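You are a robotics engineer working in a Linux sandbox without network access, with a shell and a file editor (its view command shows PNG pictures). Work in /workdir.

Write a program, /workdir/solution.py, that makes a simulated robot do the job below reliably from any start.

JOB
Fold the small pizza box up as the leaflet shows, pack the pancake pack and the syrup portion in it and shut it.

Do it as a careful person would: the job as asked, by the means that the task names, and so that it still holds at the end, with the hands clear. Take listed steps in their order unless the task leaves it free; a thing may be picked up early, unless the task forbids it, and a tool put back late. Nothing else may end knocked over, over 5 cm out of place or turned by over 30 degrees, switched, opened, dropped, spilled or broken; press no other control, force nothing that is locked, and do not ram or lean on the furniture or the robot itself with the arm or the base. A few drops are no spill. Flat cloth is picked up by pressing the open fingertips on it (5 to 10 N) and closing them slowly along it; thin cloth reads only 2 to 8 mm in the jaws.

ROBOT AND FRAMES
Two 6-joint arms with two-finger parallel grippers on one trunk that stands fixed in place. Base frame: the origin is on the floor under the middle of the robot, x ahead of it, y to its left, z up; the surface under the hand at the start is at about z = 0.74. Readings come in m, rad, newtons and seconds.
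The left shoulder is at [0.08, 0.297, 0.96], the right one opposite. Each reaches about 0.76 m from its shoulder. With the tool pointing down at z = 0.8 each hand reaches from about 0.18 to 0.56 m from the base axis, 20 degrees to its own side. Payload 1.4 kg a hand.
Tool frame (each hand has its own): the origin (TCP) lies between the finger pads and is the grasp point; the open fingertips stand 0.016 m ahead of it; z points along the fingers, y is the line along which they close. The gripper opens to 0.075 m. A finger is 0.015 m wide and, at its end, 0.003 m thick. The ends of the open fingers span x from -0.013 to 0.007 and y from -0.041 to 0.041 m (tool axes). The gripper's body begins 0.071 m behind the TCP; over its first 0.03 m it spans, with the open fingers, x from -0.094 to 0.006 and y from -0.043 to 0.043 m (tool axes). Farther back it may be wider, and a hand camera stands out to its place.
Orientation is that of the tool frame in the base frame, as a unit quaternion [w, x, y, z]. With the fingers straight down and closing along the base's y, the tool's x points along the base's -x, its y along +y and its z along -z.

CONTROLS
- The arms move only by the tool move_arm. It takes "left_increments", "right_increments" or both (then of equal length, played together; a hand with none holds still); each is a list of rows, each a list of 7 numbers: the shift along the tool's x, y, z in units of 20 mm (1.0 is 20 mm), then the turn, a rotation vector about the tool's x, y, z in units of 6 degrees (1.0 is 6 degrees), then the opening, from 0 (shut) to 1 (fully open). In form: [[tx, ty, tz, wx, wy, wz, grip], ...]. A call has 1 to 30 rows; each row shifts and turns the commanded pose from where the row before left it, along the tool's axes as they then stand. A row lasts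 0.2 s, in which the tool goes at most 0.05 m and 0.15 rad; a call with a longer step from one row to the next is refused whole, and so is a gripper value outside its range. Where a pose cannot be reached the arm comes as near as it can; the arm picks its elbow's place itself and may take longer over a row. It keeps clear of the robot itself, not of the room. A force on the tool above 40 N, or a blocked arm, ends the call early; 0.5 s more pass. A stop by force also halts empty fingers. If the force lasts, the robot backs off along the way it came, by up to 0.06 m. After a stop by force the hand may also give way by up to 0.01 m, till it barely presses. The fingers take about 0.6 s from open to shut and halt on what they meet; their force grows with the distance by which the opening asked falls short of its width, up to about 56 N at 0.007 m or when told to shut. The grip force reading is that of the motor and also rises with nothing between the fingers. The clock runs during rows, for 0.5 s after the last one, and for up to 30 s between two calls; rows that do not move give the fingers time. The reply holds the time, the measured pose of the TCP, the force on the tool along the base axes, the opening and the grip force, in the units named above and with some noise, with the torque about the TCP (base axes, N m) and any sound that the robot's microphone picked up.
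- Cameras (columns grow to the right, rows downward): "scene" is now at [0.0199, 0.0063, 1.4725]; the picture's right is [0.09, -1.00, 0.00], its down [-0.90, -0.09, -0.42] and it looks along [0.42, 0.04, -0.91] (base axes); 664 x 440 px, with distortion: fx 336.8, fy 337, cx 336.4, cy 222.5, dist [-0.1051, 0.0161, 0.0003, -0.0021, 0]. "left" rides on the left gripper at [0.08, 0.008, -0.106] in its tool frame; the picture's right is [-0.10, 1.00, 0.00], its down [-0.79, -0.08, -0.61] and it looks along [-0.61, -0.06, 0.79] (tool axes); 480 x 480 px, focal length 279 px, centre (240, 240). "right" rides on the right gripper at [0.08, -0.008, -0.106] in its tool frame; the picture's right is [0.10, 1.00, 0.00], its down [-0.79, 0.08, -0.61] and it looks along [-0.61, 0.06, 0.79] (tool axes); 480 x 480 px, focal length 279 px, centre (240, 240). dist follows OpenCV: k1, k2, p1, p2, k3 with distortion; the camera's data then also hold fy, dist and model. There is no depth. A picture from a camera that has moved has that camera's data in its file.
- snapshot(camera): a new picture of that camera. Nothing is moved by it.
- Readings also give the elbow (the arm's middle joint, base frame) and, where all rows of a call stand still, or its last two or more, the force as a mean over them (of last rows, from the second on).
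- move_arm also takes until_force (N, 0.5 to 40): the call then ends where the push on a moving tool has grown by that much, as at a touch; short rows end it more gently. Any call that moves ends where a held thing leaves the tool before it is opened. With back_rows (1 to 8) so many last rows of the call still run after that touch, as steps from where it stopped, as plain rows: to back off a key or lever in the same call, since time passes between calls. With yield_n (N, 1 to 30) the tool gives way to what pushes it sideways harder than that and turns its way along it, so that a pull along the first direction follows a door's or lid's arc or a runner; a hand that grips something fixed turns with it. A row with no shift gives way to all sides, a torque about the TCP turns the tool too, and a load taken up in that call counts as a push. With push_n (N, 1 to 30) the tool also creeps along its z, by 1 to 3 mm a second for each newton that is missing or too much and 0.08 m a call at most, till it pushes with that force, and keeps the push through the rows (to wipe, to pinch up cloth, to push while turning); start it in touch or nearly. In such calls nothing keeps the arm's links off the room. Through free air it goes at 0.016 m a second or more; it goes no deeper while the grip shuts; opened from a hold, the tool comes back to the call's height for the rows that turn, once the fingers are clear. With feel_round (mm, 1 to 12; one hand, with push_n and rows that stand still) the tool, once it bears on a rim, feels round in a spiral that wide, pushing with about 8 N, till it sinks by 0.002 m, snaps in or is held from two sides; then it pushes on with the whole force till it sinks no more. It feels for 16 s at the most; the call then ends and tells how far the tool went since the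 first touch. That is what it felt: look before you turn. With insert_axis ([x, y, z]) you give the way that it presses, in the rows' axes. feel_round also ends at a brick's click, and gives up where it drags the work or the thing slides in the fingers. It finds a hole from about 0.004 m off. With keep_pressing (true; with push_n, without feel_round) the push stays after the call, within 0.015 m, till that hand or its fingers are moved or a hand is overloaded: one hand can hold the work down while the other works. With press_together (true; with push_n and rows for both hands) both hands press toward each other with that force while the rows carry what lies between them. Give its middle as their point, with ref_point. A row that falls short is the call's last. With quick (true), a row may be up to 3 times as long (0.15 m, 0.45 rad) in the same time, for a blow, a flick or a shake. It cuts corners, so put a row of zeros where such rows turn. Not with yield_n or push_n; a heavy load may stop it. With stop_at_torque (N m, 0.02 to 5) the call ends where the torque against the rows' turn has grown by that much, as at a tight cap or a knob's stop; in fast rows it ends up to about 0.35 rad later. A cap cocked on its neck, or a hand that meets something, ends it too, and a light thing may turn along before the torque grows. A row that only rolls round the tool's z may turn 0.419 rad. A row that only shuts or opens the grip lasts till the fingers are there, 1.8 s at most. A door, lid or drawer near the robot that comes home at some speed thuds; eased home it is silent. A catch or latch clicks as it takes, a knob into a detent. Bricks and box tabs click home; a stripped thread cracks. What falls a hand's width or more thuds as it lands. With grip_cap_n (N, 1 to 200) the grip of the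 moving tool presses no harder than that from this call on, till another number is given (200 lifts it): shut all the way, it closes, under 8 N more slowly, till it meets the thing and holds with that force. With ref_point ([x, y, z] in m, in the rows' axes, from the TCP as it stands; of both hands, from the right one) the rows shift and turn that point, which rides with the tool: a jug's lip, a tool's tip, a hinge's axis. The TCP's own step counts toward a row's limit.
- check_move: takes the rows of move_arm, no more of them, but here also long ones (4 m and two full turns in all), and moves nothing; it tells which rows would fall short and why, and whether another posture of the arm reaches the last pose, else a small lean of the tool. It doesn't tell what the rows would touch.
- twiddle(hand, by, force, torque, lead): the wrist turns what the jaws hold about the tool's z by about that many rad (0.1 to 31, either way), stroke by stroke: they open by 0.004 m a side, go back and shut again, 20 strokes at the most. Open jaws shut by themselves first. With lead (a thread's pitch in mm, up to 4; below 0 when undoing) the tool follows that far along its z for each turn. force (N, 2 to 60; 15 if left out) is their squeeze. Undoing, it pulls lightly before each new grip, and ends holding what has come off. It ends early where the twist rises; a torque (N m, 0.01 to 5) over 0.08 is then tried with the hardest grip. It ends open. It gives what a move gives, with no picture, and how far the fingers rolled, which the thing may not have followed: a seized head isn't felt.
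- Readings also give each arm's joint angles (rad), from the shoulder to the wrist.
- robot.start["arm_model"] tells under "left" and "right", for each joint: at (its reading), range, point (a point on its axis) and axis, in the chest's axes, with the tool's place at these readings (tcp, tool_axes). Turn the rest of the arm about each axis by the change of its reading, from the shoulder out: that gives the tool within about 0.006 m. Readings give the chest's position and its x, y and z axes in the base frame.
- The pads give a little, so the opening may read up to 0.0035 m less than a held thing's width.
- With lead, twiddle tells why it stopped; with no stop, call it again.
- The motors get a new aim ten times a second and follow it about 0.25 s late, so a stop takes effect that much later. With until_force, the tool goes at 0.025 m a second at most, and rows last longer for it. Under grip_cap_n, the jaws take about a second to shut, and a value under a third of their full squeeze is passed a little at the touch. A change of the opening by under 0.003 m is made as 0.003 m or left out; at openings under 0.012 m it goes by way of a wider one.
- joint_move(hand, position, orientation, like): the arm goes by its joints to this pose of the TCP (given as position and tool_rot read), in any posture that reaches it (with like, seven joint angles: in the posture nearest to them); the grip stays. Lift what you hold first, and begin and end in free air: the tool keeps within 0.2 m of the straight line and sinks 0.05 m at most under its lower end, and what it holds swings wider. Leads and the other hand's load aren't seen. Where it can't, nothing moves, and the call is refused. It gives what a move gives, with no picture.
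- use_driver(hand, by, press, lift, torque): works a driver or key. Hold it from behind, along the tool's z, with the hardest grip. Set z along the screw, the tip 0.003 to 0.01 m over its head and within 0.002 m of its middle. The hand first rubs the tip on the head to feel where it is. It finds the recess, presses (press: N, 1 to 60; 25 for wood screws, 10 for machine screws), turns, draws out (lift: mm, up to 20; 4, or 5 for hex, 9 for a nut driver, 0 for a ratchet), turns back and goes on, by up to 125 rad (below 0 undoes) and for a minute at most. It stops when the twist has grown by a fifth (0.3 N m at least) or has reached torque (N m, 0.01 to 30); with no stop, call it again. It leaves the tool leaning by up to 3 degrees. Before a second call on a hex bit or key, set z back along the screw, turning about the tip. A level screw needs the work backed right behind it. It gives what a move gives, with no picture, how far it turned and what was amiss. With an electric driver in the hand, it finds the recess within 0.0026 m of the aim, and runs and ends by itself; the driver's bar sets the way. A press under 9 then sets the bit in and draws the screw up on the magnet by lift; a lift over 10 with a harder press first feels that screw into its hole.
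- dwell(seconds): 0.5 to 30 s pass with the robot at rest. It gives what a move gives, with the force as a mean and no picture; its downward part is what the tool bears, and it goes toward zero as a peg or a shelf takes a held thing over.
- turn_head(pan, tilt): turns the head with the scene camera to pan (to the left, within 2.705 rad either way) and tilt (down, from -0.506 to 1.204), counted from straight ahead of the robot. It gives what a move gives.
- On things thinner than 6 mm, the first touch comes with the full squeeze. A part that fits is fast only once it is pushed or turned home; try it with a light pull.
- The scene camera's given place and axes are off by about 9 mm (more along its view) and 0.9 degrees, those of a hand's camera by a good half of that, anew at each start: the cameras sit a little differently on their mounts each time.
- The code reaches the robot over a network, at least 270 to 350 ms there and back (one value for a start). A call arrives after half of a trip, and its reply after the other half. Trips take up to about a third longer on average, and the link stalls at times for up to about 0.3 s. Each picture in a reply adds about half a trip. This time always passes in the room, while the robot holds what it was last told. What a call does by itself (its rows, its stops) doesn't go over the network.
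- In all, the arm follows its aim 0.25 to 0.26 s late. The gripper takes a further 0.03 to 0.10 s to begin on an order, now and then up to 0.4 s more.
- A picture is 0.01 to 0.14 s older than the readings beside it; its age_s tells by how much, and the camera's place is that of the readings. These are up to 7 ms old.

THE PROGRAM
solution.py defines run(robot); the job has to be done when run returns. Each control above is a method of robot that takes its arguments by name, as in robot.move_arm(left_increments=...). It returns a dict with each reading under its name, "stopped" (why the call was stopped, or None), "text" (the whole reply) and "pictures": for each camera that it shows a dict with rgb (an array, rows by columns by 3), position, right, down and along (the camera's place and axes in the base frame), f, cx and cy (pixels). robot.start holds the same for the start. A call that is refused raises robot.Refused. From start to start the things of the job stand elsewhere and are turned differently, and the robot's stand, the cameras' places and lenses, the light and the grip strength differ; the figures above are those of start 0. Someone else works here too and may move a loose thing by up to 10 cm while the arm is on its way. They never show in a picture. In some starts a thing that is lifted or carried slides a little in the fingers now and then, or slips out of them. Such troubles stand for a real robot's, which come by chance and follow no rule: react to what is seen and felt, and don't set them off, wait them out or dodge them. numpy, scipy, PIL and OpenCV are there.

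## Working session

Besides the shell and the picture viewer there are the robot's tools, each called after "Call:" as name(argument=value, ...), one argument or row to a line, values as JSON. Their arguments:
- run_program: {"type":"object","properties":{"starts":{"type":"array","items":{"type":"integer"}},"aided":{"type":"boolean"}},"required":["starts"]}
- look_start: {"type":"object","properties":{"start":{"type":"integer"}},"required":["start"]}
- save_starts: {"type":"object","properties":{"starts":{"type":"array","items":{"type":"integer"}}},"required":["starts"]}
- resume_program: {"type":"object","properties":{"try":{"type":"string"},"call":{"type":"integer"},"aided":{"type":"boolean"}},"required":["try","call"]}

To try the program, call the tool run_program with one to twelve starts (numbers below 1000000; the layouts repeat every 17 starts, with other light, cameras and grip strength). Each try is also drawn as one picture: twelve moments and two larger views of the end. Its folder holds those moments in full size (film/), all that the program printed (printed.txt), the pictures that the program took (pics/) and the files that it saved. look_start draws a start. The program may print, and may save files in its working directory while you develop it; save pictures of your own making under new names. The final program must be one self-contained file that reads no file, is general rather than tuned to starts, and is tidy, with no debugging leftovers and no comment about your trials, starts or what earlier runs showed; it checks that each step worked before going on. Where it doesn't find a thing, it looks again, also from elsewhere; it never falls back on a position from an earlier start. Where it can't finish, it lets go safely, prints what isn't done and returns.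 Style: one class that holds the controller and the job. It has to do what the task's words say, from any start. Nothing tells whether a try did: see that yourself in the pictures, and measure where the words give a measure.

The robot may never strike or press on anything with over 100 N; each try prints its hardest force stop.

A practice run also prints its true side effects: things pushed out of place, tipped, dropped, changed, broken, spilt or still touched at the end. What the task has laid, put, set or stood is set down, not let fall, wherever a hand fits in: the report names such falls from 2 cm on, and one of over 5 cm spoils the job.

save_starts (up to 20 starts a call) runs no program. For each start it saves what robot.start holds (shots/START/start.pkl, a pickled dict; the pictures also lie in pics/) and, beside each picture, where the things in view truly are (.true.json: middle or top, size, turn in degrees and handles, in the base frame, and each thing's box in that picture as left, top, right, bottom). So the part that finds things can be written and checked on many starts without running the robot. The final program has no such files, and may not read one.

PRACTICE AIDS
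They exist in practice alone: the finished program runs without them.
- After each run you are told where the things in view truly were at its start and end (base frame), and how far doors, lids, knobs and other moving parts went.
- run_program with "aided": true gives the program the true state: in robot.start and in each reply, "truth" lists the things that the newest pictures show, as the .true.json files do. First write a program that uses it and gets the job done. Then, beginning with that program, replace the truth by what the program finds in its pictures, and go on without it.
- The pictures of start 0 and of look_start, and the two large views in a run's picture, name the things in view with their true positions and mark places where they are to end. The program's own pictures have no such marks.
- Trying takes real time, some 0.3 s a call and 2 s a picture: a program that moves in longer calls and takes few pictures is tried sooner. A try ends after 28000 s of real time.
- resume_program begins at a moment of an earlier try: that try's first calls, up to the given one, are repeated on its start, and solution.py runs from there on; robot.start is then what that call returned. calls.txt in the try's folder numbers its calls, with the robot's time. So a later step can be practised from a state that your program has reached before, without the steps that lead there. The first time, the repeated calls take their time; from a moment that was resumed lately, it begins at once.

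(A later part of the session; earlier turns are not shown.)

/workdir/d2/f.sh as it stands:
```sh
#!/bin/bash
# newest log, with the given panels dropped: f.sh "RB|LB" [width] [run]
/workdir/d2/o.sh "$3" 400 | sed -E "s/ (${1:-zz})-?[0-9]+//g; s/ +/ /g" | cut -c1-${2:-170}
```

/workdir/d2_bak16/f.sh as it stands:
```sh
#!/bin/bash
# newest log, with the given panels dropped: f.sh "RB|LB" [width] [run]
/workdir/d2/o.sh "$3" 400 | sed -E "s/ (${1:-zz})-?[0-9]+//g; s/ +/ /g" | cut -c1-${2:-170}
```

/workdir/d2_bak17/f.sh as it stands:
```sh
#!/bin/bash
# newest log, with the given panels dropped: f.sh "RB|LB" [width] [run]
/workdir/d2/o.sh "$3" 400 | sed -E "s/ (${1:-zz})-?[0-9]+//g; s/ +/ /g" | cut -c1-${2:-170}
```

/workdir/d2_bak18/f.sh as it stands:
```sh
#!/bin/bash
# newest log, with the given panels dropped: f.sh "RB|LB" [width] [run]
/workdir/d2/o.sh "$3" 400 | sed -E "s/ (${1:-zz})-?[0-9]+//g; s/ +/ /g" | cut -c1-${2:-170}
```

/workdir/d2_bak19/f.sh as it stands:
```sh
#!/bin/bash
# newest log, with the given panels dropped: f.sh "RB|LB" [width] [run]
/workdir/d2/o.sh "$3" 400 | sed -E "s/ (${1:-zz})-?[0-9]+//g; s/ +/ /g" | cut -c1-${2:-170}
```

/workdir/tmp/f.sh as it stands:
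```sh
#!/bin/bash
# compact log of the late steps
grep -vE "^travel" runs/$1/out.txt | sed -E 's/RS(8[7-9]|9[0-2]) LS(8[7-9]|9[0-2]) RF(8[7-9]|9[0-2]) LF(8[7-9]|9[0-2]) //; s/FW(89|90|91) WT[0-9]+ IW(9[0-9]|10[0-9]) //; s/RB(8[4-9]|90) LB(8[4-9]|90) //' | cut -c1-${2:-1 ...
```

```bash
cd /workdir; cat d2/c_ways.py
```

```text
# ---- Paths of the fingertips, in the box's frame. Most come in parts, between which the job checks how things stand.
def pin(p, R, press, width=0):
    """The fingertips come down on the card and hold it on the table."""
    return [step(p + 60 * Z, R, width=width), step(p + 12 * Z, speed=25), step(p, speed=5), step(F=-6 * Z), step(F=-press * Z)]


UNPIN = [step(F=-6 * Z), step(rows=2), step(by=15 * Z, speed=8), step(by=60 * Z)]


def prise(crease, out, length, R0, start, inset, press):
    """One finger pins the card inside the crease, the other nips the panel's edge and the hand rolls it up.

    On the way the inner finger slides into the crease, where the rising panel stops it.
    """
    axis, inner = np.cross(out, Z), -np.sign(R0[:, 1] @ out) * Y / 2
    spot, force = crease - inset * out + 3 * Z, -press * (0.3 * out + Z)
    flat, wide, span = turn(axis, -3.5) @ R0, min(OPEN, inset + length + 10), inset + length * np.cos(np.radians(start))
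    plant = [step(spot + 45 * Z + 12 * out, flat, width=wide, at=inner * wide), step(spot + 10 * Z, at=inner * wide, speed=15),
             step(spot, at=inner * wide, speed=5), step(F=-6 * Z, at=inner * wide * 0.7), step(F=-press * Z, at=inner * wide * 0.8),
             step(spot, F=force, M=-250 * axis, at=inner * span, width=0, rows=6)]
    roll = []
    for tilt in np.r_[-3.5:6:1.6, 6:50 - start / 2:2.4]:
        slid, ease = np.clip((tilt - 8) / 22, 0, 1), np.clip((tilt - 25) / 25, 0, 1)
        roll.append(step(spot + slid * (inset - 2) * out, turn(axis, tilt) @ R0, F=force + ease * (2 * out + 4 * Z),
                         M=axis * min(300, 12 * tilt), at=inner * (span - slid * inset), rows=1))
    leave = [step(spot, F=-10 * Z, at=inner * wide, width=wide, rows=3), step(spot, flat, F=-5 * Z, at=inner * wide),
             step(), step(by=14 * Z, speed=10), step(by=31 * Z)]
    return plant, roll, leave


def clamp(crease, out, length, R0, start, tilt):
    """The outer finger goes down beside the raised edge; the jaws shut and rise till they hold the panel's faces."""
    axis, outer = np.cross(out, Z), np.sign(R0[:, 1] @ out) * Y / 2
    along = -hinge(out, 90 - tilt)[0]
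    edge = lambda angle: crease + 1.5 * Z + length * hinge(out, angle)[0] - 1.5 * hinge(out, angle)[1]
    depth = min(22, (edge(start)[2] - 2) / -along[2])
    span = lambda angle: (3 + depth * np.cos(np.radians(angle + tilt))) / np.sin(np.radians(angle + tilt))
    under = lambda angle: np.maximum(edge(angle) + depth * along, (-999, -999, 4.5))
    tip, clear = under(start), (12 - depth * along @ out) * out
    wide = min(OPEN, span(start) + 14 + clear @ out)
    path = [step(tip + clear + 45 * Z, turn(axis, -tilt) @ R0, width=wide, at=outer * wide),
            step(tip + clear + 8 * Z, at=outer * wide, speed=15), step(tip + clear, at=outer * wide, speed=5),
            step(tip, at=outer * wide, speed=6)]
    widths = np.r_[np.linspace(wide, span(start), 7), span(start)]
    path += [step(tip, at=outer * coming, width=width, rows=1) for width, coming in zip(widths, widths[1:])]
    for angle in np.linspace(start, 90 - tilt, 12)[1:]:
        path.append(step(under(angle), at=outer * span(angle), width=span(angle) * (span(angle) > 12),
                         F=-3 * Z, M=axis * min(150, 7 * (angle - start)), rows=1))
    return path + [step(F=-3 * Z, M=axis * 150, width=0, rows=4)], length - depth


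def between(start, end):
    """Angles from just after start to end, some 6 degrees apart."""
    return np.linspace(start, end, 2 + int(np.abs(np.subtract(end, start)).max() / 6))[1:]


def swing(crease, out, radius, R0, start, end, rest):
    """Turns a panel that is held by its faces about its crease, and eases it back to where it will stay."""
    axis = np.cross(out, Z)
    held = lambda angle, strain, rows=1: step(crease + 1.5 * Z + radius * hinge(out, angle)[0], turn(axis, angle - 90) @ R0,
                                              F=-(3 + 5 * strain) * Z, M=axis * 500 * strain, rows=rows)
    return ([held(a, a / end) for a in between(start, end)] + [held(end, 1, 2)]
            + [held(a, (a - rest) / (end - rest)) for a in between(end, rest)])


def twist(foot, up, along, inward, radius, depth, flip, lean, start, end, moment):
    """Takes a flap from the end of its crease and twists it. The flap points `along` at 0 and `inward` at 90."""
    axis = np.cross(along, inward)
    fingers = -up * np.cos(np.radians(lean)) - along * np.sin(np.radians(lean))
    R0 = np.c_[np.cross(flip * inward, fingers), flip * inward, fingers]
    held = lambda a, **more: step(foot + turn(axis, a) @ along * radius, turn(axis, a) @ R0, **more)
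    first = held(start)
    take = [step(first["p"] - first["R"][:, 2] * (depth + 18), first["R"], width=36), dict(first, speed=15), step(width=0, rows=4)]
    fold = [held(a, M=axis * moment * min(1, (a - start) / 30), rows=1) for a in between(start, end)] + [step(M=axis * moment, rows=3)]
    leave = [held(a, rows=1) for a in between(end, max(start, 0.6 * end))]
    return take, fold + leave, [step(width=26, rows=3), step(by=-leave[-1]["R"][:, 2] * (depth + 18), speed=20)]


def on_front(wall, bend, reach, off=0):
    """The point `reach` along the inner wall and `off` its outer face, for the front wall's angle and the bend at its top."""
    along, inward = hinge(-Y, wall + bend)
    top = vec(0, -86.5, 1.5) + 51 * hinge(-Y, wall)[0] + 6.9 * hinge(-Y, wall + np.interp(bend, (0, 64, 140, 180), (0, 16, 16, 55)))[0]
    return top + reach * along - off * inward


def on_side(name, angle, y, lean, radius=31, **more):
    """The fingertips astride a side wall, leaning toward the front."""
    out = X if name == "RS" else -X
    R = turn(np.cross(out, Z), angle - 90) @ down(-90 * np.sign(lean), abs(lean))
    return step(81.5 * out + vec(0, y, 1.5) + radius * hinge(out, angle)[0], R, **more)


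def side_grip(name, angle, y, lean):
    """Takes a side wall by its faces, and lets go of it."""
    if angle > 55:
        angle = max(angle, 76)
        take = [on_side(name, angle, y, lean, 85, width=50), on_side(name, angle, y, lean, speed=15), step(width=0, rows=6)]
        return take, [step(rows=2), step(width=44, rows=3), step(by=60 * Z)]
    out = X if name == "RS" else -X
    return clamp(81.5 * out + y * Y, out, 51, down(-90 * np.sign(lean), abs(lean)), max(17, angle), 20)[0], [step(rows=2), step(width=60, rows=3), step(by=60 * Z)]


def roll_over(wall0, bend0, side0, x=39.0, near=33):
    """One finger rolls the inner wall over the ears. The other first holds a side upright, then backs the front wall."""
    inner = -Y / 2

    def touch(wall, bend, radius, off, width, tilt, lean, spin=0, push=0, press=0, **more):
        R = turn(X, lean) @ turn(Y, tilt) @ down(-90 - spin)
        inward = hinge(-Y, wall + bend)[1]
        corner = 7 * R[:, 0] * np.clip(5 * R[:, 0] @ inward, -1, 1)
        clear = off + 1.5 + max(0, 6 * (R @ inner) @ inward)
        return step(x * X + on_front(wall, bend, radius, clear) - corner, R, at=inner * width, width=width, F=push * inward - press * X, **more)

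    def braced(bend, radius, lean, push, rows):
        drop = touch(89, bend, radius, 0, OPEN, 20, lean)["p"][2] - 36
        return touch(89, bend, radius, 0, np.hypot(drop, 44), np.degrees(np.arctan2(drop, 44)), lean, push=push, press=3, rows=rows)

    first = touch(wall0, bend0, near, 18, OPEN, 32, 20)
    push = [dict(first, p=first["p"] + vec(0, -15, 45)), dict(first, speed=15)]
    push += [touch(wall0 + (89 - wall0) * u, bend0 + 12 * u, near, 0, OPEN, 32, 20, push=3 * u, rows=1) for u in np.linspace(0, 1, 8)]
    push = [dict(s, p=s["p"] + X * np.clip(46 / np.tan(np.radians(side0)) - 16, 0, 18)) for s in push]
    over = [braced(bend0 + 16, near, 20, 4, 7)]
    over += [braced(bend, near + 3 * u, 20 - 20 * u, 5 + 4 * u, 3) for bend, u in zip(np.linspace(bend0 + 30, 140, 6), np.linspace(0, 1, 6))]
    over += [touch(89, 140, 34, 0, 70, 10, 0, push=6, rows=4), touch(89, 140, 34, 0, 70, 28, 0, 88, push=6, rows=14)]
    R = over[-1]["R"]
    over += [step(vec(x, -84, 30), R, width=40, rows=7)]
    return push, over, [step(vec(x, -82, 12), R, width=0, F=-2 * Z, rows=5), step(F=-3 * Z, rows=5)]


def roll_again(wall0, lean, x=39.0):
    """For an inner wall that is bent already, the jaws push the front wall and a side upright across their corner.

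    One finger stays on the front wall, and the other one climbs onto the inner wall and folds it down.
    """
    def astride(x, y, width, spin, tilt=0, lean=0, z=31, **more):
        R = turn(Z, -spin) @ turn(X, tilt) @ turn(Y, lean) @ down(-178)
        return step(vec(x, y - 7 * np.sin(np.radians(spin)), z), R, at=Y * width / 2, width=width, **more)

    def corner(wall, width, spin, **more):
        s, c = np.sin(np.radians(spin)), np.cos(np.radians(spin))
        return astride(83 + 7 * c - width * s, -88 - 51 * np.cos(np.radians(wall)), width, spin, lean=lean, **more)

    first = corner(wall0 - 20, OPEN, 24)
    push = [dict(first, p=first["p"] + vec(32, 0, 55)), dict(first, p=first["p"] + 32 * X, speed=15), corner(wall0, 71, 24, F=-2 * X, speed=10)]
    push += [corner(wall0 + (90 - wall0) * u, 71 - 25 * u, 24 + 34 * u, F=3 * u * Y - 2 * X, rows=2) for u in np.linspace(0, 1, 7)[1:]]
    over = [astride(48, -88, 46 + 16 * u, 58, 36 * u, lean, F=3 * Y, rows=2) for u in (0.25, 0.5, 0.75, 1)]
    over += [astride(x, -88, 50, 0, 38, lean, F=3 * Y, rows=9)]
    over += [astride(x, -88, 50 - 20 * u, 0, 38 - 38 * u, lean + (28 - lean) * u, F=2 * Y - 5 * u * Z, rows=3) for u in np.linspace(0, 1, 6)[1:]]
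    return push, over, [step(vec(x, -82, 12), over[-1]["R"], width=0, F=-2 * Z, rows=5), step(F=-3 * Z, rows=5)]


def tray_grip(pitch):
    """Takes the finished front wall between the jaws."""
    return [step(vec(0, -83, 80), down(180, pitch), width=40), step(vec(0, -83, 30), speed=15), step(width=0, rows=6)]


def tuck(pitch):
    """The open fingers push both back ears in and then hold the tray's floor down."""
    return [[step(vec(0, 130, 85), down(90, pitch), width=68), step(vec(0, 130, 18), speed=15), step(vec(0, 75, 14), F=-2 * Y, speed=10),
             step(vec(0, 73, 3), F=-1 * Y, speed=5), step(F=-14 * Z)]]


UNTUCK = [step(rows=3), step(vec(0, 80, 25), speed=8), step(vec(0, 76, 70), speed=10), step(vec(0, 40, 110))]


def on_lid(wall, lid, s):
    """The point s along the lid, the way along it, and its inner face's normal."""
    up, inward = hinge(Y, wall + lid)
    return vec(0, 86.5, 1.5) + 51.1 * hinge(Y, wall)[0] + s * up, up, inward


def lift_lid(R0, reach):
    """Lifts the lid by the flap in the jaws. A pull keeps it straight, so that it is the back wall's crease that gives."""
    def held(wall, lid, flap, pull):
        p, up, inward = on_lid(wall, lid, 163.1)
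        return step(p + reach * hinge(Y, wall + lid + flap)[0], turn(X, wall + lid + flap - 90) @ R0, F=pull * up + inward, rows=1)

    stops = (0, 0, 58, 0), (12, 3, 35, 4), (35, 4, 10, 5), (72, 4, -5, 5), (72, 4, -5, 5), (40, 4, 10, 1), (32, 4, 12, 0)
    return ([held(*stop) for start, end in zip(stops, stops[1:]) for stop in between(start, end)],
            [step(width=40, rows=3), step(by=45 * hinge(Y, 50)[0])])


def bend_flap(wall, lid, start, pitch, end):
    """Takes the flap by its tip and folds it, lowering the lid as the hand tilts."""
    def held(wall, angle, back=0, **more):
        slope = wall + lid + angle
        return step(on_lid(wall, lid, 163.1)[0] + (22 + back) * hinge(Y, slope)[0], turn(X, slope - 90) @ down(180, pitch), **more)

    take = [held(wall, start, 45, width=44), held(wall, start, speed=15), step(width=0, rows=4)]
    fold = [held(wall, angle, M=X * min(130, 5 * (angle - start)), rows=1) for angle in between(start, end)] + [step(M=130 * X, rows=3)]
    fold += [held(*pair, rows=1) for pair in between((wall, end), (wall - 5, 0.6 * end))]
    return take, fold, [step(width=30, rows=3), held(wall - 5, 0.6 * end, 45, speed=20)]


def shove(pitch, wall, lid):
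    """The shut fingers slide down the back of the lid and push the back wall upright."""
    def touch(wall, lid, s, tilt, push=0, speed=15):
        p, _, inward = on_lid(wall, lid, s)
        return step(p - 3 * inward, turn(X, tilt - 90) @ down(180, pitch), width=0, F=push * inward, speed=speed)

    s, low = np.interp(wall + lid, (45, 75), (145, 30)), max(0, 58 - wall - lid)
    first = touch(wall, lid, s, np.clip(wall + lid - 25, 18, 32), speed=10)
    push = [dict(first, p=first["p"] + vec(0, 30, -15 * s / 145)), first, touch(wall + 0.8 * low, lid + 0.2 * low, s, 22, 1),
            touch(wall + low + 2, lid, 15, 30, 1), touch(wall + low + 8, 0, -10, 34, 2), touch(90, 0, -10, 44, 5, 8)]
    ease = [touch(*stop, speed=20) for stop in ((72, 0, 5, 40), (68, 0, 90, 40), (50, 0, 130, 30), (32, 0, 145, 22))]
    return push, ease + [step(by=40 * Y)]


def fetch(p, heading, goal, facing, pitch, grip):
    """Takes a thing at p by its width and sets it down at the goal."""
    take = [step(p + 70 * Z, down(heading, pitch), width=OPEN), step(p + 25 * Z, speed=20), step(p, speed=8), step(width=0, rows=10)]
    put = [step(goal + 85 * Z, down(facing, pitch), width=0, rows=1), step(goal + 15 * Z, speed=15), step(goal, F=-2 * Z, speed=5), step(F=-3 * Z, rows=2)]
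    return take, [step(p + 25 * Z, speed=10), step(p + 85 * Z, speed=25)], put, [step(width=grip + 10, rows=4), step(by=25 * Z, speed=10), step(by=70 * Z)]


def cradle(side, wall, lid, s, lean, roll, rolled=1, gap=0, push=1, squeeze=0, out=0, **more):
    """One finger stands behind the lid at s while the other one pushes a wing in. It is the far hand that bears on the lid."""
    p, up, inward = on_lid(wall, lid, s)
    width, tilt = 36 / np.sin(np.radians(roll)), turn(up, -side * roll * rolled)
    p = p - (7.5 + 3.5 * side) * inward + side * X * (69 + 3 * side + out - width * np.cos(np.radians(roll)))
    fingers = tilt @ inward * np.cos(np.radians(lean)) - up * np.sin(np.radians(lean))
    width = min(OPEN, width + gap)
    return step(p, np.c_[np.cross(tilt @ X, fingers), tilt @ X, fingers], width=width, at=-side * Y * width / 2,
                F=push * inward - squeeze * side * X, **more)


def steer_wing(side, dip, roll):
    """Keeps a wing pushed in while the lid comes down between the sides, and lets go of it. The far hand takes the lid on lower."""
    at = lambda lid, **more: cradle(side, 90, lid, 128, dip - lid, roll, **more)
    lower = [at(67, out=14, rows=4), at(69, out=22, rolled=0.3, rows=5), at(80, out=22, rolled=0.3, speed=8), step(rows=2)]
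    return ([at(AJAR, push=0, squeeze=2, rows=5), at(AJAR, push=0, squeeze=5, rows=3)],
            *([at(lid, push=push, squeeze=5, rows=3) for lid in part] for push, part in ((1, (26, 34, 42, 51)), (2, (58, 64, 67)))),
            (lower if side < 0 else [at(67, gap=30, push=0, rows=4)]) + [step(by=vec(20 * side, 20, 50))])


def far_cradle(wall, lid, dip):
    """Raises the lid from behind, a little too far so as to tame its spring, with a finger ready beside the far wing."""
    stops = [*np.linspace((wall, lid, 148, np.clip(112 - wall - lid, 45, 88)), (90, 16, 146, 30), 4), (90, 31, 140, 20)]
    first = cradle(-1, *stops[0], 24, 0.2, 30, 0, out=14)
    rise = [dict(first, p=first["p"] + vec(0, 30, -13)), dict(first, speed=10)]
    rise += [cradle(-1, *stop, 24, 0.2, 30, out=14, speed=15) for stop in stops[1:]]
    return rise + [cradle(-1, 90, AJAR, 128, dip - AJAR, 29, rolled, 30, out=26, speed=10) for rolled in (0.2, 0.9)], *steer_wing(-1, dip, 29)


def near_cradle(dip):
    first = cradle(1, 90, AJAR, 128, dip - AJAR, 45, 0.7, 30, 0)
    return [dict(first, p=first["p"] - 30 * on_lid(90, AJAR, 0)[2]), dict(first, speed=10)], *steer_wing(1, dip, 45)


def lip(lid, pitch, gap=0, roll=27, push=0, squeeze=0, **more):
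    """One finger bears on the top of the lid while the other one pushes the flap in."""
    p, up, inward = on_lid(90, lid, 163.1)
    width = 60 + min(gap, 15)
    return step(p - 3 * inward + (gap - width + 2) * up, turn(X, roll + lid - 90) @ down(180, pitch), width=width, at=-Y * width / 2,
                F=push * inward + squeeze * Y, **more)


def shut(lid, pitch):
    """Steers the flap behind the front wall, then rolls that finger out while the other one takes the lid home."""
    first = lip(lid, pitch, 36, 19)
    steer = [lip(lid + 1, pitch, push=2, squeeze=2, rows=6), lip(lid + 2, pitch, push=2, squeeze=5, rows=4)]
    steer += [lip(a, pitch, push=2, squeeze=5, rows=3) for a in np.linspace(lid + 2, 83, 5)[1:]]
    home = [lip(85, pitch, push=3, rows=3), lip(86, pitch, 15, 12, 3, rows=4), lip(88, pitch, 15, 0, 2, rows=4)]
    return [dict(first, p=first["p"] + 35 * Z), dict(first, speed=10)], steer, home, [step(rows=2), step(by=50 * Z, speed=10)]


def reopen(wall, lid, flap, end, pitch):
    """The shut fingers reach under the flap and lift the lid."""
    def under(lid, reach, drop, **more):
        p = on_lid(wall, lid, 163.1)[0] + 42.3 * hinge(Y, wall + lid + flap)[0] + reach * Y - drop * Z
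        return step(p - Y * max(0, p[1] + 91) * (p[2] < 60), turn(X, 62) @ down(180, pitch), width=0, **more)

    return [[under(lid, -35, 5), under(lid, 14, 24, speed=10)] + [under(angle, 18, 12, speed=12) for angle in between(lid, end)] + [step(by=-60 * Y, speed=15)]]


def backstop(pitch):
    """The open fingertips stand behind the back wall and take the push on the flap."""
    at = lambda gap, **more: step(vec(0, 93 + gap, 28), down(-90, pitch), width=OPEN, **more)
    return ([at(25), at(2, speed=8)], [at(0, F=-2 * Y, rows=6), at(0, F=-5 * Y, rows=3)], [at(0, rows=3)],
            [at(20, rows=4), step(by=vec(0, 20, 60))])
```

```bash
cd /workdir; tmp/f.sh 133_start44 210 | awk '/== raising/{p=1} p' | head -64; echo; tmp/f.sh 133_start40 200 | awk '/== shutting/{p=1} p' | head -40
```

```text
  # == raising the back wall 308
  # place -59 -> 20 cost 8 [2 7 5]
  tight {'r reach': -1}
   see[312] box[392 -4] y149 RB62 LB65 sh0.93 ERR  syr14
drag[313] r[82 12 32] e[0 2 -1] F[1 1 0] w2/60 | box[392 -3] y148 RB62 LB65  
slide[315] r[86 9 30] e[4 -1 -3] F[-1 0 -2] w2/60 | box[427 176] y-171 RB62 LB65  
   see[319] box[425 177] y-171 RB62 LB65 sh0.97 ERR  syr14
   see[323] box[425 177] y-171 RB62 LB65 sh0.99 ERR  syr14
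plant[324] r[2 316 0] e[2 3 -1] F[0 -5 -21] w60/10 | box[426 173] y-171 RB62 LB65  
roll12[325] r[2 312 10] e[2 -2 -1] F[-1 -4 -21] w56/10 | box[426 173] y-171 RB62 LB65 FL29  
roll[326] r[-1 319 43] e[-1 2 -3] F[0 0 0] w71/0 | box[425 181] y-171 RB62 LB65 FL19  
   see[329] box[425 181] y-171 RB62 LB65 FL19 sh1.00 ERR  syr14
take[332] r[-4 314 28] e[-4 -1 3] F[-1 0 -6] w2/60 | box[423 187] y-170 RB62 LB65 FL55  
   see[336] box[423 187] y-170 RB62 LB65 FL56 sh0.99 ERR  syr14
tuck[337] l[3 69 2] e[3 -4 -1] F[1 0 -13] w68/0 | box[423 187] y-170 RB146 LB141 FL56  
first[338] r[-1 153 240] e[-1 1 1] F[-6 -1 7] w2/60 | box[422 184] y-169 RB146 LB142 BW69 LID8 FL-6  
first[339] r[-2 283 155] e[-2 0 6] F[2 0 -1] w2/60 | box[422 183] y-169 RB146 LB142 BW35 LID2 FL10  
   see[344] box[418 198] y-169 BW22 FL10 sh0.95 ERR  MOVED13
take[349] l[2 -82 30] e[2 1 0] F[0 -1 0] w9/28 | box[418 197] y-169 BW22 FL10  
shove[355] r[-1 83 53] e[-1 -6 10] F[4 -2 1] | box[417 201] y-170 BW90 FL10  
   see[359] box[417 201] y-170 BW90 FL10 sh0.96 
shove[362] r[-2 84 52] e[-2 -6 9] F[-2 -5 -2] | box[417 203] y-170 BW90 FL10  
   see[366] box[417 203] y-170 BW90 FL10 sh0.94 
  # == folding the first wing 366
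  # place -23 -> 20 cost 3 [ 0 -6  0]
slide[368] l[7 -73 28] e[6 5 -2] F[0 1 -4] w9/21 | box[415 45] y-170 BW34 FL10  
take[375] r[105 230 96] e[1 3 0] F[-2 0 -2] w2/61 | box[415 45] y-170 BW33 FL10  
fold[377] r[79 216 118] e[-1 3 0] F[1 -2 -2] w2/60 | box[414 44] y-170 BW31 RW84 FL-15  
   see[381] box[414 44] y-170 BW30 RW68 FL-4 sh0.98 ERR FL+9
  # == folding the second wing 381
  # place -96 -> 20 cost 1 [ 0  2 -2]
slide[383] l[5 -91 28] e[7 -7 -2] F[-1 -2 -6] w9/21 | box[412 102] y174 BW30 RW68 FL-4  
   see[385] box[412 102] y174 BW30 RW68 FL-4 sh0.93 ERR FL+6
take[390] r[-102 235 82] e[1 1 -2] F[0 0 0] w2/60 | box[412 102] y174 BW30 RW68 FL-4  
fold[392] r[-83 224 105] e[0 2 -2] F[2 0 1] w2/60 | box[411 103] y174 BW30 RW68 LW77 FL-4  
   see[396] box[411 103] y174 BW30 RW68 LW64 FL-4 sh0.98 
  # == folding the flap 396
take[400] r[0 299 110] e[0 3 0] F[0 0 0] w2/60 | box[411 103] y174 BW30 RW68 LW64 FL-3  
fold[402] r[0 282 105] e[0 0 -1] F[2 -1 0] w2/60 | box[411 104] y174 BW30 RW68 LW64 FL77  
   see[406] box[411 104] y174 BW23 RW68 LW64 FL63 sh0.98 
  # == packing the pancake pack 406
  # found pan [-25 -369 0] sT0.77 sB0.11 err4
take[414] l[-24 -371 7] e[1 2 1] F[0 0 1] w52/7 | box[411 104] y174 BW23 RW68 LW64 FL63  
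carry[415] l[-23 -369 86] e[2 4 -5] F[2 0 2] w52/7 | box[411 104] y174 BW23 RW68 LW64 FL63  
   see[418] box[411 104] y174 BW23 RW68 LW64 FL63 sh0.97 ERR  pan389
carry[419] l[35 12 8] e[5 1 -1] F[1 -1 -2] w52/7 | box[411 104] y174 BW23 RW68 LW64 FL63  
leave[420] l[31 13 100] e[1 2 -4] F[-2 1 1] w62/0 | box[411 104] y174 BW23 RW68 LW64 FL63  
  # inbox pan [35 10 0] sT0.27 sB0.53 lT0.21 lB0.79 err2
  # == packing the syrup portion 422
  # found syr [-40 341 0] sT0.62 sB0.23 err2
  # choose -1
  # route -10 12
   see[427] box[410 120] y174 BW15 LID-3 RW68 LW64 FL66 sh0.99 ERR  MOVED16
take[428] r[-39 363 9] e[2 6 3] F[0 1 -1] w47/7 | box[405 152] y176 BW3 LID-4 RW68 LW64 FL38  
carry[429] r[-40 360 86] e[2 3 -5] F[1 0 1] w47/8 | box[405 152] y176 BW3 LID-4 RW68 LW64 FL48  
  tight {'r joints': 1}
   see[434] box[405 152] y176 BW3 LID-4 RW68 LW64 FL48 sh0.96 ERR FL+19 d[-1 0] y-1.3 syr349 MOVED31
  tight {'r joints': 4}
carry[435] r[-38 10 8] e[4 4 -1] F[-1 -2 -3] w47/7 | box[405 152] y176 BW3 LID-4 RW68 LW64 FL48  
  tight {'r joints': 4}
leave[436] r[-39 9 98] e[3 3 -6] F[0 0 1] w58/0 | box[405 152] y176 BW3 LID-3 RW68 LW64 FL48  
   see[439] box[405 152] y176 BW3 LID-3 RW68 LW64 FL48 sh0.94 ERR  d[-1 0] y-1.3
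  # inbox syr [-31 8 0] sT0.30 sB0.19 lT0.28 lB0.17 rT0.23 rB0.82 err1
  # == shutting the lid 439

  # == shutting the lid 442
take[447] l[2 -82 31] e[2 1 1] F[0 1 1] w9/31 | box[470 19] y159 BW25 RW66 LW70 FL57  
  # choose -4
   see[451] box[470 19] y159 BW25 RW66 LW70 FL57 sh0.95 ERR  d[1 -3] y0.2
rise[454] r[-59 33 173] e[2 -2 2] F[-3 -2 0] w75/0 | box[469 20] y159 BW89 LID19 RW66 LW70 FL57  
   see[458] box[469 20] y159 BW89 LID19 RW66 LW70 FL57 sh0.98 
near[463] l[69 39 168] e[2 0 -3] F[1 -1 1] w75/0 | box[469 20] y159 BW89 LID19 RW66 LW69 FL57  
wings[464] r[-28 34 173] e[6 1 3] F[5 0 -1] w75/0 l[51 40 171] e[-3 0 -1] F[-5 0 -1] w51/1 | box[472 22] y158 BW88 LID20 RW112 LW119 FL57  
wings[465] r[-22 -25 127] e[11 -3 5] F[-2 -2 -1] w75/0 l[47 -21 130] e[-7 -4 3] F[-2 -1 1] w51/2 | box[472 24] y157 BW90 LID45 RW112 LW121 FL57  
wings[466] r[-17 -39 91] e[17 -3 2] F[6 3 -2] w75/0 l[53 -41 95] e[-1 -7 -2] F[-2 0 1] w51/1 | box[466 25] y155 BW90 LID63 RW108 LW122 FL57  
wings[467] r[-72 -18 120] e[8 2 -3] F[0 1 0] w75/0 l[88 -17 136] e[5 0 -2] F[0 0 0] w75/0 | box[498 16] y147 BW86 LID58 RW87 LW90 FL57  
   see[470] box[498 16] y147 BW86 LID58 RW87 LW87 FL57 sh0.98 ERR  MOVED28
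stop[475] r[0 97 29] e[0 2 1] F[-1 -2 -1] w75/0 | box[498 17] y147 BW86 LID58 RW87 LW87 FL57  
lip[480] l[-1 -49 141] e[-1 1 2] F[0 0 0] w75/0 | box[498 17] y147 BW86 LID58 RW87 LW87 FL57  
shut[481] r[0 89 32] e[0 -4 4] F[0 -5 0] w75/0 l[2 -41 55] e[2 5 -3] F[3 5 -2] w60/2 | box[499 20] y147 BW90 LID85 RW88 LW87 FL109  
shut[482] r[0 92 31] e[0 -1 3] F[1 0 0] w75/0 l[3 -50 57] e[3 6 -3] F[-2 -1 -3] w75/0 | box[504 25] y147 BW88 LID90 RW88 LW87 FL90  
shut[483] r[1 134 85] e[1 1 -3] F[0 0 0] w75/0 l[0 -53 103] e[0 3 -8] F[0 1 1] w75/0 | box[504 25] y147 BW88 LID90 RW88 LW87 FL90  
   see[486] box[504 25] y147 BW88 LID90 RW88 LW87 FL90 sh0.99 
  # choose -19
  # MISHAP there is no room
   see[489] box[504 25] y147 BW88 LID90 RW88 LW87 FL90 sh0.99 
  # choose -20
  # MISHAP there is no room
   see[490] box[504 25] y147 BW88 LID90 RW88 LW87 FL90 sh0.99 
  # choose -20
  # MISHAP there is no room
   see[491] box[504 25] y147 BW88 LID90 RW88 LW87 FL90 sh0.99 
  # choose -20
  # MISHAP there is no room
   see[492] box[504 25] y147 BW88 LID90 RW88 LW87 FL90 sh0.99 
  # choose -20
  # MISHAP there is no room
   see[493] box[504 25] y147 BW88 LID90 RW88 LW87 FL90 sh0.99 
UNFINISHED shutting the lid failed again and again
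END robot 1238 s, real 1557 s, cpu 194 s, calls 493
```

```bash
cd /workdir; for d in runs/126_start* runs/131_start* runs/133_start*; do r=$(basename $d); echo -n "$r: "; tmp/f.sh $r 250 | awk '/== shutting/{p=1} p' | grep -m4 '^wings' | tail -2 | sed -e 's/l\[.*|/|/' -e 's/F\[[^]]*\] w[0-9]*\/[0-9]*//' -e 's/wings\[[0-9]*\]//' -e 's/FL.*//' | tr '\n' ' '; echo; done
```

```text
126_start0:  r[-21 -40 91] e[12 -3 1]  | box[405 54] y163 BW90 LID64 RW111 LW115   r[-50 -15 136] e[4 1 -4]  | box[407 55] y160 BW87 LID48 RW85 LW85  
126_start1:  r[-21 -38 92] e[12 -1 2]  | box[318 120] y169 BW90 LID63 RW115 LW122   r[-56 -17 131] e[-2 0 -9]  | box[322 122] y165 BW87 LID48 RW84 LW85  
126_start12:  r[-27 -38 88] e[7 -1 -2]  | box[346 148] y179 BW90 LID63 RW124 LW98   r[-53 -13 128] e[1 4 -12]  | box[346 147] y179 BW89 LID52 RW86 LW86  
126_start13:  r[-21 -38 90] e[13 -1 0]  | box[358 134] y168 BW90 LID65 RW102 LW121   r[-50 -15 130] e[4 2 -10]  | box[359 135] y165 BW86 LID50 RW85 LW85  
126_start14:  r[-19 -38 91] e[14 -1 1]  | box[375 82] y170 BW90 LID63 RW112 LW121   r[-53 -16 139] e[0 1 0]  | box[380 87] y166 BW86 LID45 RW82 LW82  
126_start15:  r[-23 -40 93] e[10 -3 4]  | box[411 46] y155 BW90 LID63 RW112 LW117   r[-53 -15 137] e[1 2 -2]  | box[411 45] y153 BW87 LID49 RW86 LW86  
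126_start16:  r[-24 -42 92] e[10 -5 2]  | box[449 19] y162 BW90 LID63 RW112 LW112   r[-51 -18 133] e[2 -1 -7]  | box[444 19] y161 BW87 LID50 RW86 LW86  
126_start3: 
126_start5:  r[-23 -40 89] e[11 -3 -1]  | box[428 29] y157 BW90 LID65 RW106 LW117   r[-53 -17 133] e[1 0 -7]  | box[429 30] y154 BW87 LID51 RW86 LW86  
126_start7:  r[-22 -41 91] e[12 -4 1]  | box[400 115] y173 BW90 LID64 RW106 LW114   r[-53 -19 142] e[1 -2 2]  | box[394 115] y171 BW90 LID61 RW87 LW87  
131_start19:  r[-21 -39 94] e[12 -2 4]  | box[367 104] y168 BW90 LID63 RW113 LW113   r[-79 -21 118] e[1 -1 -5]  | box[371 104] y167 BW90 LID76 RW88 LW88  
131_start20:  r[-16 -39 91] e[18 -2 1]  r[0 -3 2] | box[414 91] y166 BW90 LID64 RW103 LW124   r[-76 -21 118] e[4 -1 -5]  | box[415 93] y166 BW85 LID64 RW87 LW88  
131_start21:  r[-18 -38 91] e[16 -2 2]  | box[400 55] y159 BW90 LID63 RW108 LW122   r[-75 -20 122] e[5 0 -2]  | box[413 56] y155 BW84 LID61 RW87 LW87  
131_start23:  r[-20 -41 93] e[13 -4 4]  | box[460 44] y153 BW90 LID63 RW115 LW110   r[-76 -20 121] e[3 0 -2]  | box[466 42] y152 BW90 LID76 RW87 LW87  
131_start24:  r[-20 -40 90] e[14 -3 0]  | box[353 121] y173 BW90 LID64 RW108 LW120   r[-77 -21 122] e[2 -1 -2]  | box[365 122] y169 BW90 LID74 RW87 LW87  
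131_start25:  r[-23 -40 84] e[10 -3 -5]  | box[399 79] y172 BW90 LID67 RW107 LW117   r[-78 -21 115] e[2 -1 -8]  | box[401 83] y171 BW90 LID77 RW88 LW88  
131_start26:  r[-27 -39 89] e[6 -3 -1]  | box[420 103] y164 BW90 LID65 RW102 LW113   r[-80 -21 120] e[0 -1 -3]  | box[422 106] y163 BW90 LID75 RW87 LW87  
131_start27: 
131_start28:  | box[376 -104] y8 LS89 RS89 LF90 RF90 LB90 RB90 BW90 LID64 LW112 RW111   | box[384 -105] y10 LS89 RS89 LF90 RF90 LB90 RB90 BW90 LID76 LW87 RW87  
131_start31:  r[-22 -39 92] e[11 -3 3]  | box[365 100] y168 BW90 LID63 RW115 LW116   r[-77 -20 120] e[3 -1 -4]  | box[378 101] y164 BW84 LID63 RW87 LW87  
133_start34:  r[-26 -39 90] e[7 -2 0]  | box[419 58] y163 BW90 LID65 RW103 LW112   r[-81 -17 120] e[-1 3 -3]  | box[428 59] y162 BW90 LID75 RW88 LW87  
133_start35:  r[-27 -37 93] e[6 0 3]  | box[354 64] y156 BW90 LID63 RW112 LW112   r[-78 -19 122] e[2 0 -1]  | box[362 65] y154 BW90 LID75 RW87 LW88  
133_start39:  r[-27 -41 88] e[7 -4 -2]  | box[445 19] y155 BW90 LID65 RW103 LW115   r[-81 -22 117] e[-1 -2 -6]  | box[455 20] y152 BW90 LID76 RW87 LW87  
133_start40:  r[-17 -39 91] e[17 -3 2]  | box[466 25] y155 BW90 LID63 RW108 LW122   r[-72 -18 120] e[8 2 -3]  | box[498 16] y147 BW86 LID58 RW87 LW90  
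133_start43:  r[-25 -40 90] e[8 -3 0]  | box[443 42] y165 BW90 LID65 RW104 LW113   r[-80 -20 120] e[0 0 -3]  | box[446 44] y164 BW90 LID76 RW88 LW88  
133_start44: 
133_start45:  | box[378 -87] y10 LS89 RS89 LF90 RF90 LB89 RB90 BW90 LID64 LW108 RW119   | box[385 -90] y10 LS89 RS89 LF90 RF90 LB89 RB89 BW84 LID61 LW86 RW86  
133_start46:  r[-31 -37 87] e[3 0 -2]  | box[327 151] y179 BW90 LID68 RW110 LW102   r[-80 -18 121] e[-1 2 -3]  | box[330 154] y179 BW90 LID75 RW87 LW87  
133_start47:  r[-25 -39 87] e[8 -2 -3]  | box[352 126] y168 BW90 LID66 RW112 LW110   r[-78 -22 117] e[2 -2 -6]  | box[364 130] y167 BW85 LID62 RW86 LW87  
133_start48:  r[-25 -37 93] e[8 0 3]  | box[386 73] y163 BW90 LID63 RW107 LW114   r[-79 -18 119] e[0 2 -5]  | box[393 74] y161 BW90 LID76 RW87 LW87  
133_start49:  r[-20 -40 90] e[14 -3 1]  | box[352 123] y167 BW90 LID63 RW112 LW117   r[-78 -18 118] e[2 1 -5]  | box[364 127] y165 BW90 LID79 RW87 LW88  
133_start50:  r[-20 -38 91] e[14 -2 1]  | box[443 23] y158 BW90 LID63 RW110 LW120   r[-76 -18 121] e[3 1 -2]  | box[454 22] y155 BW84 LID62 RW87 LW87  
```

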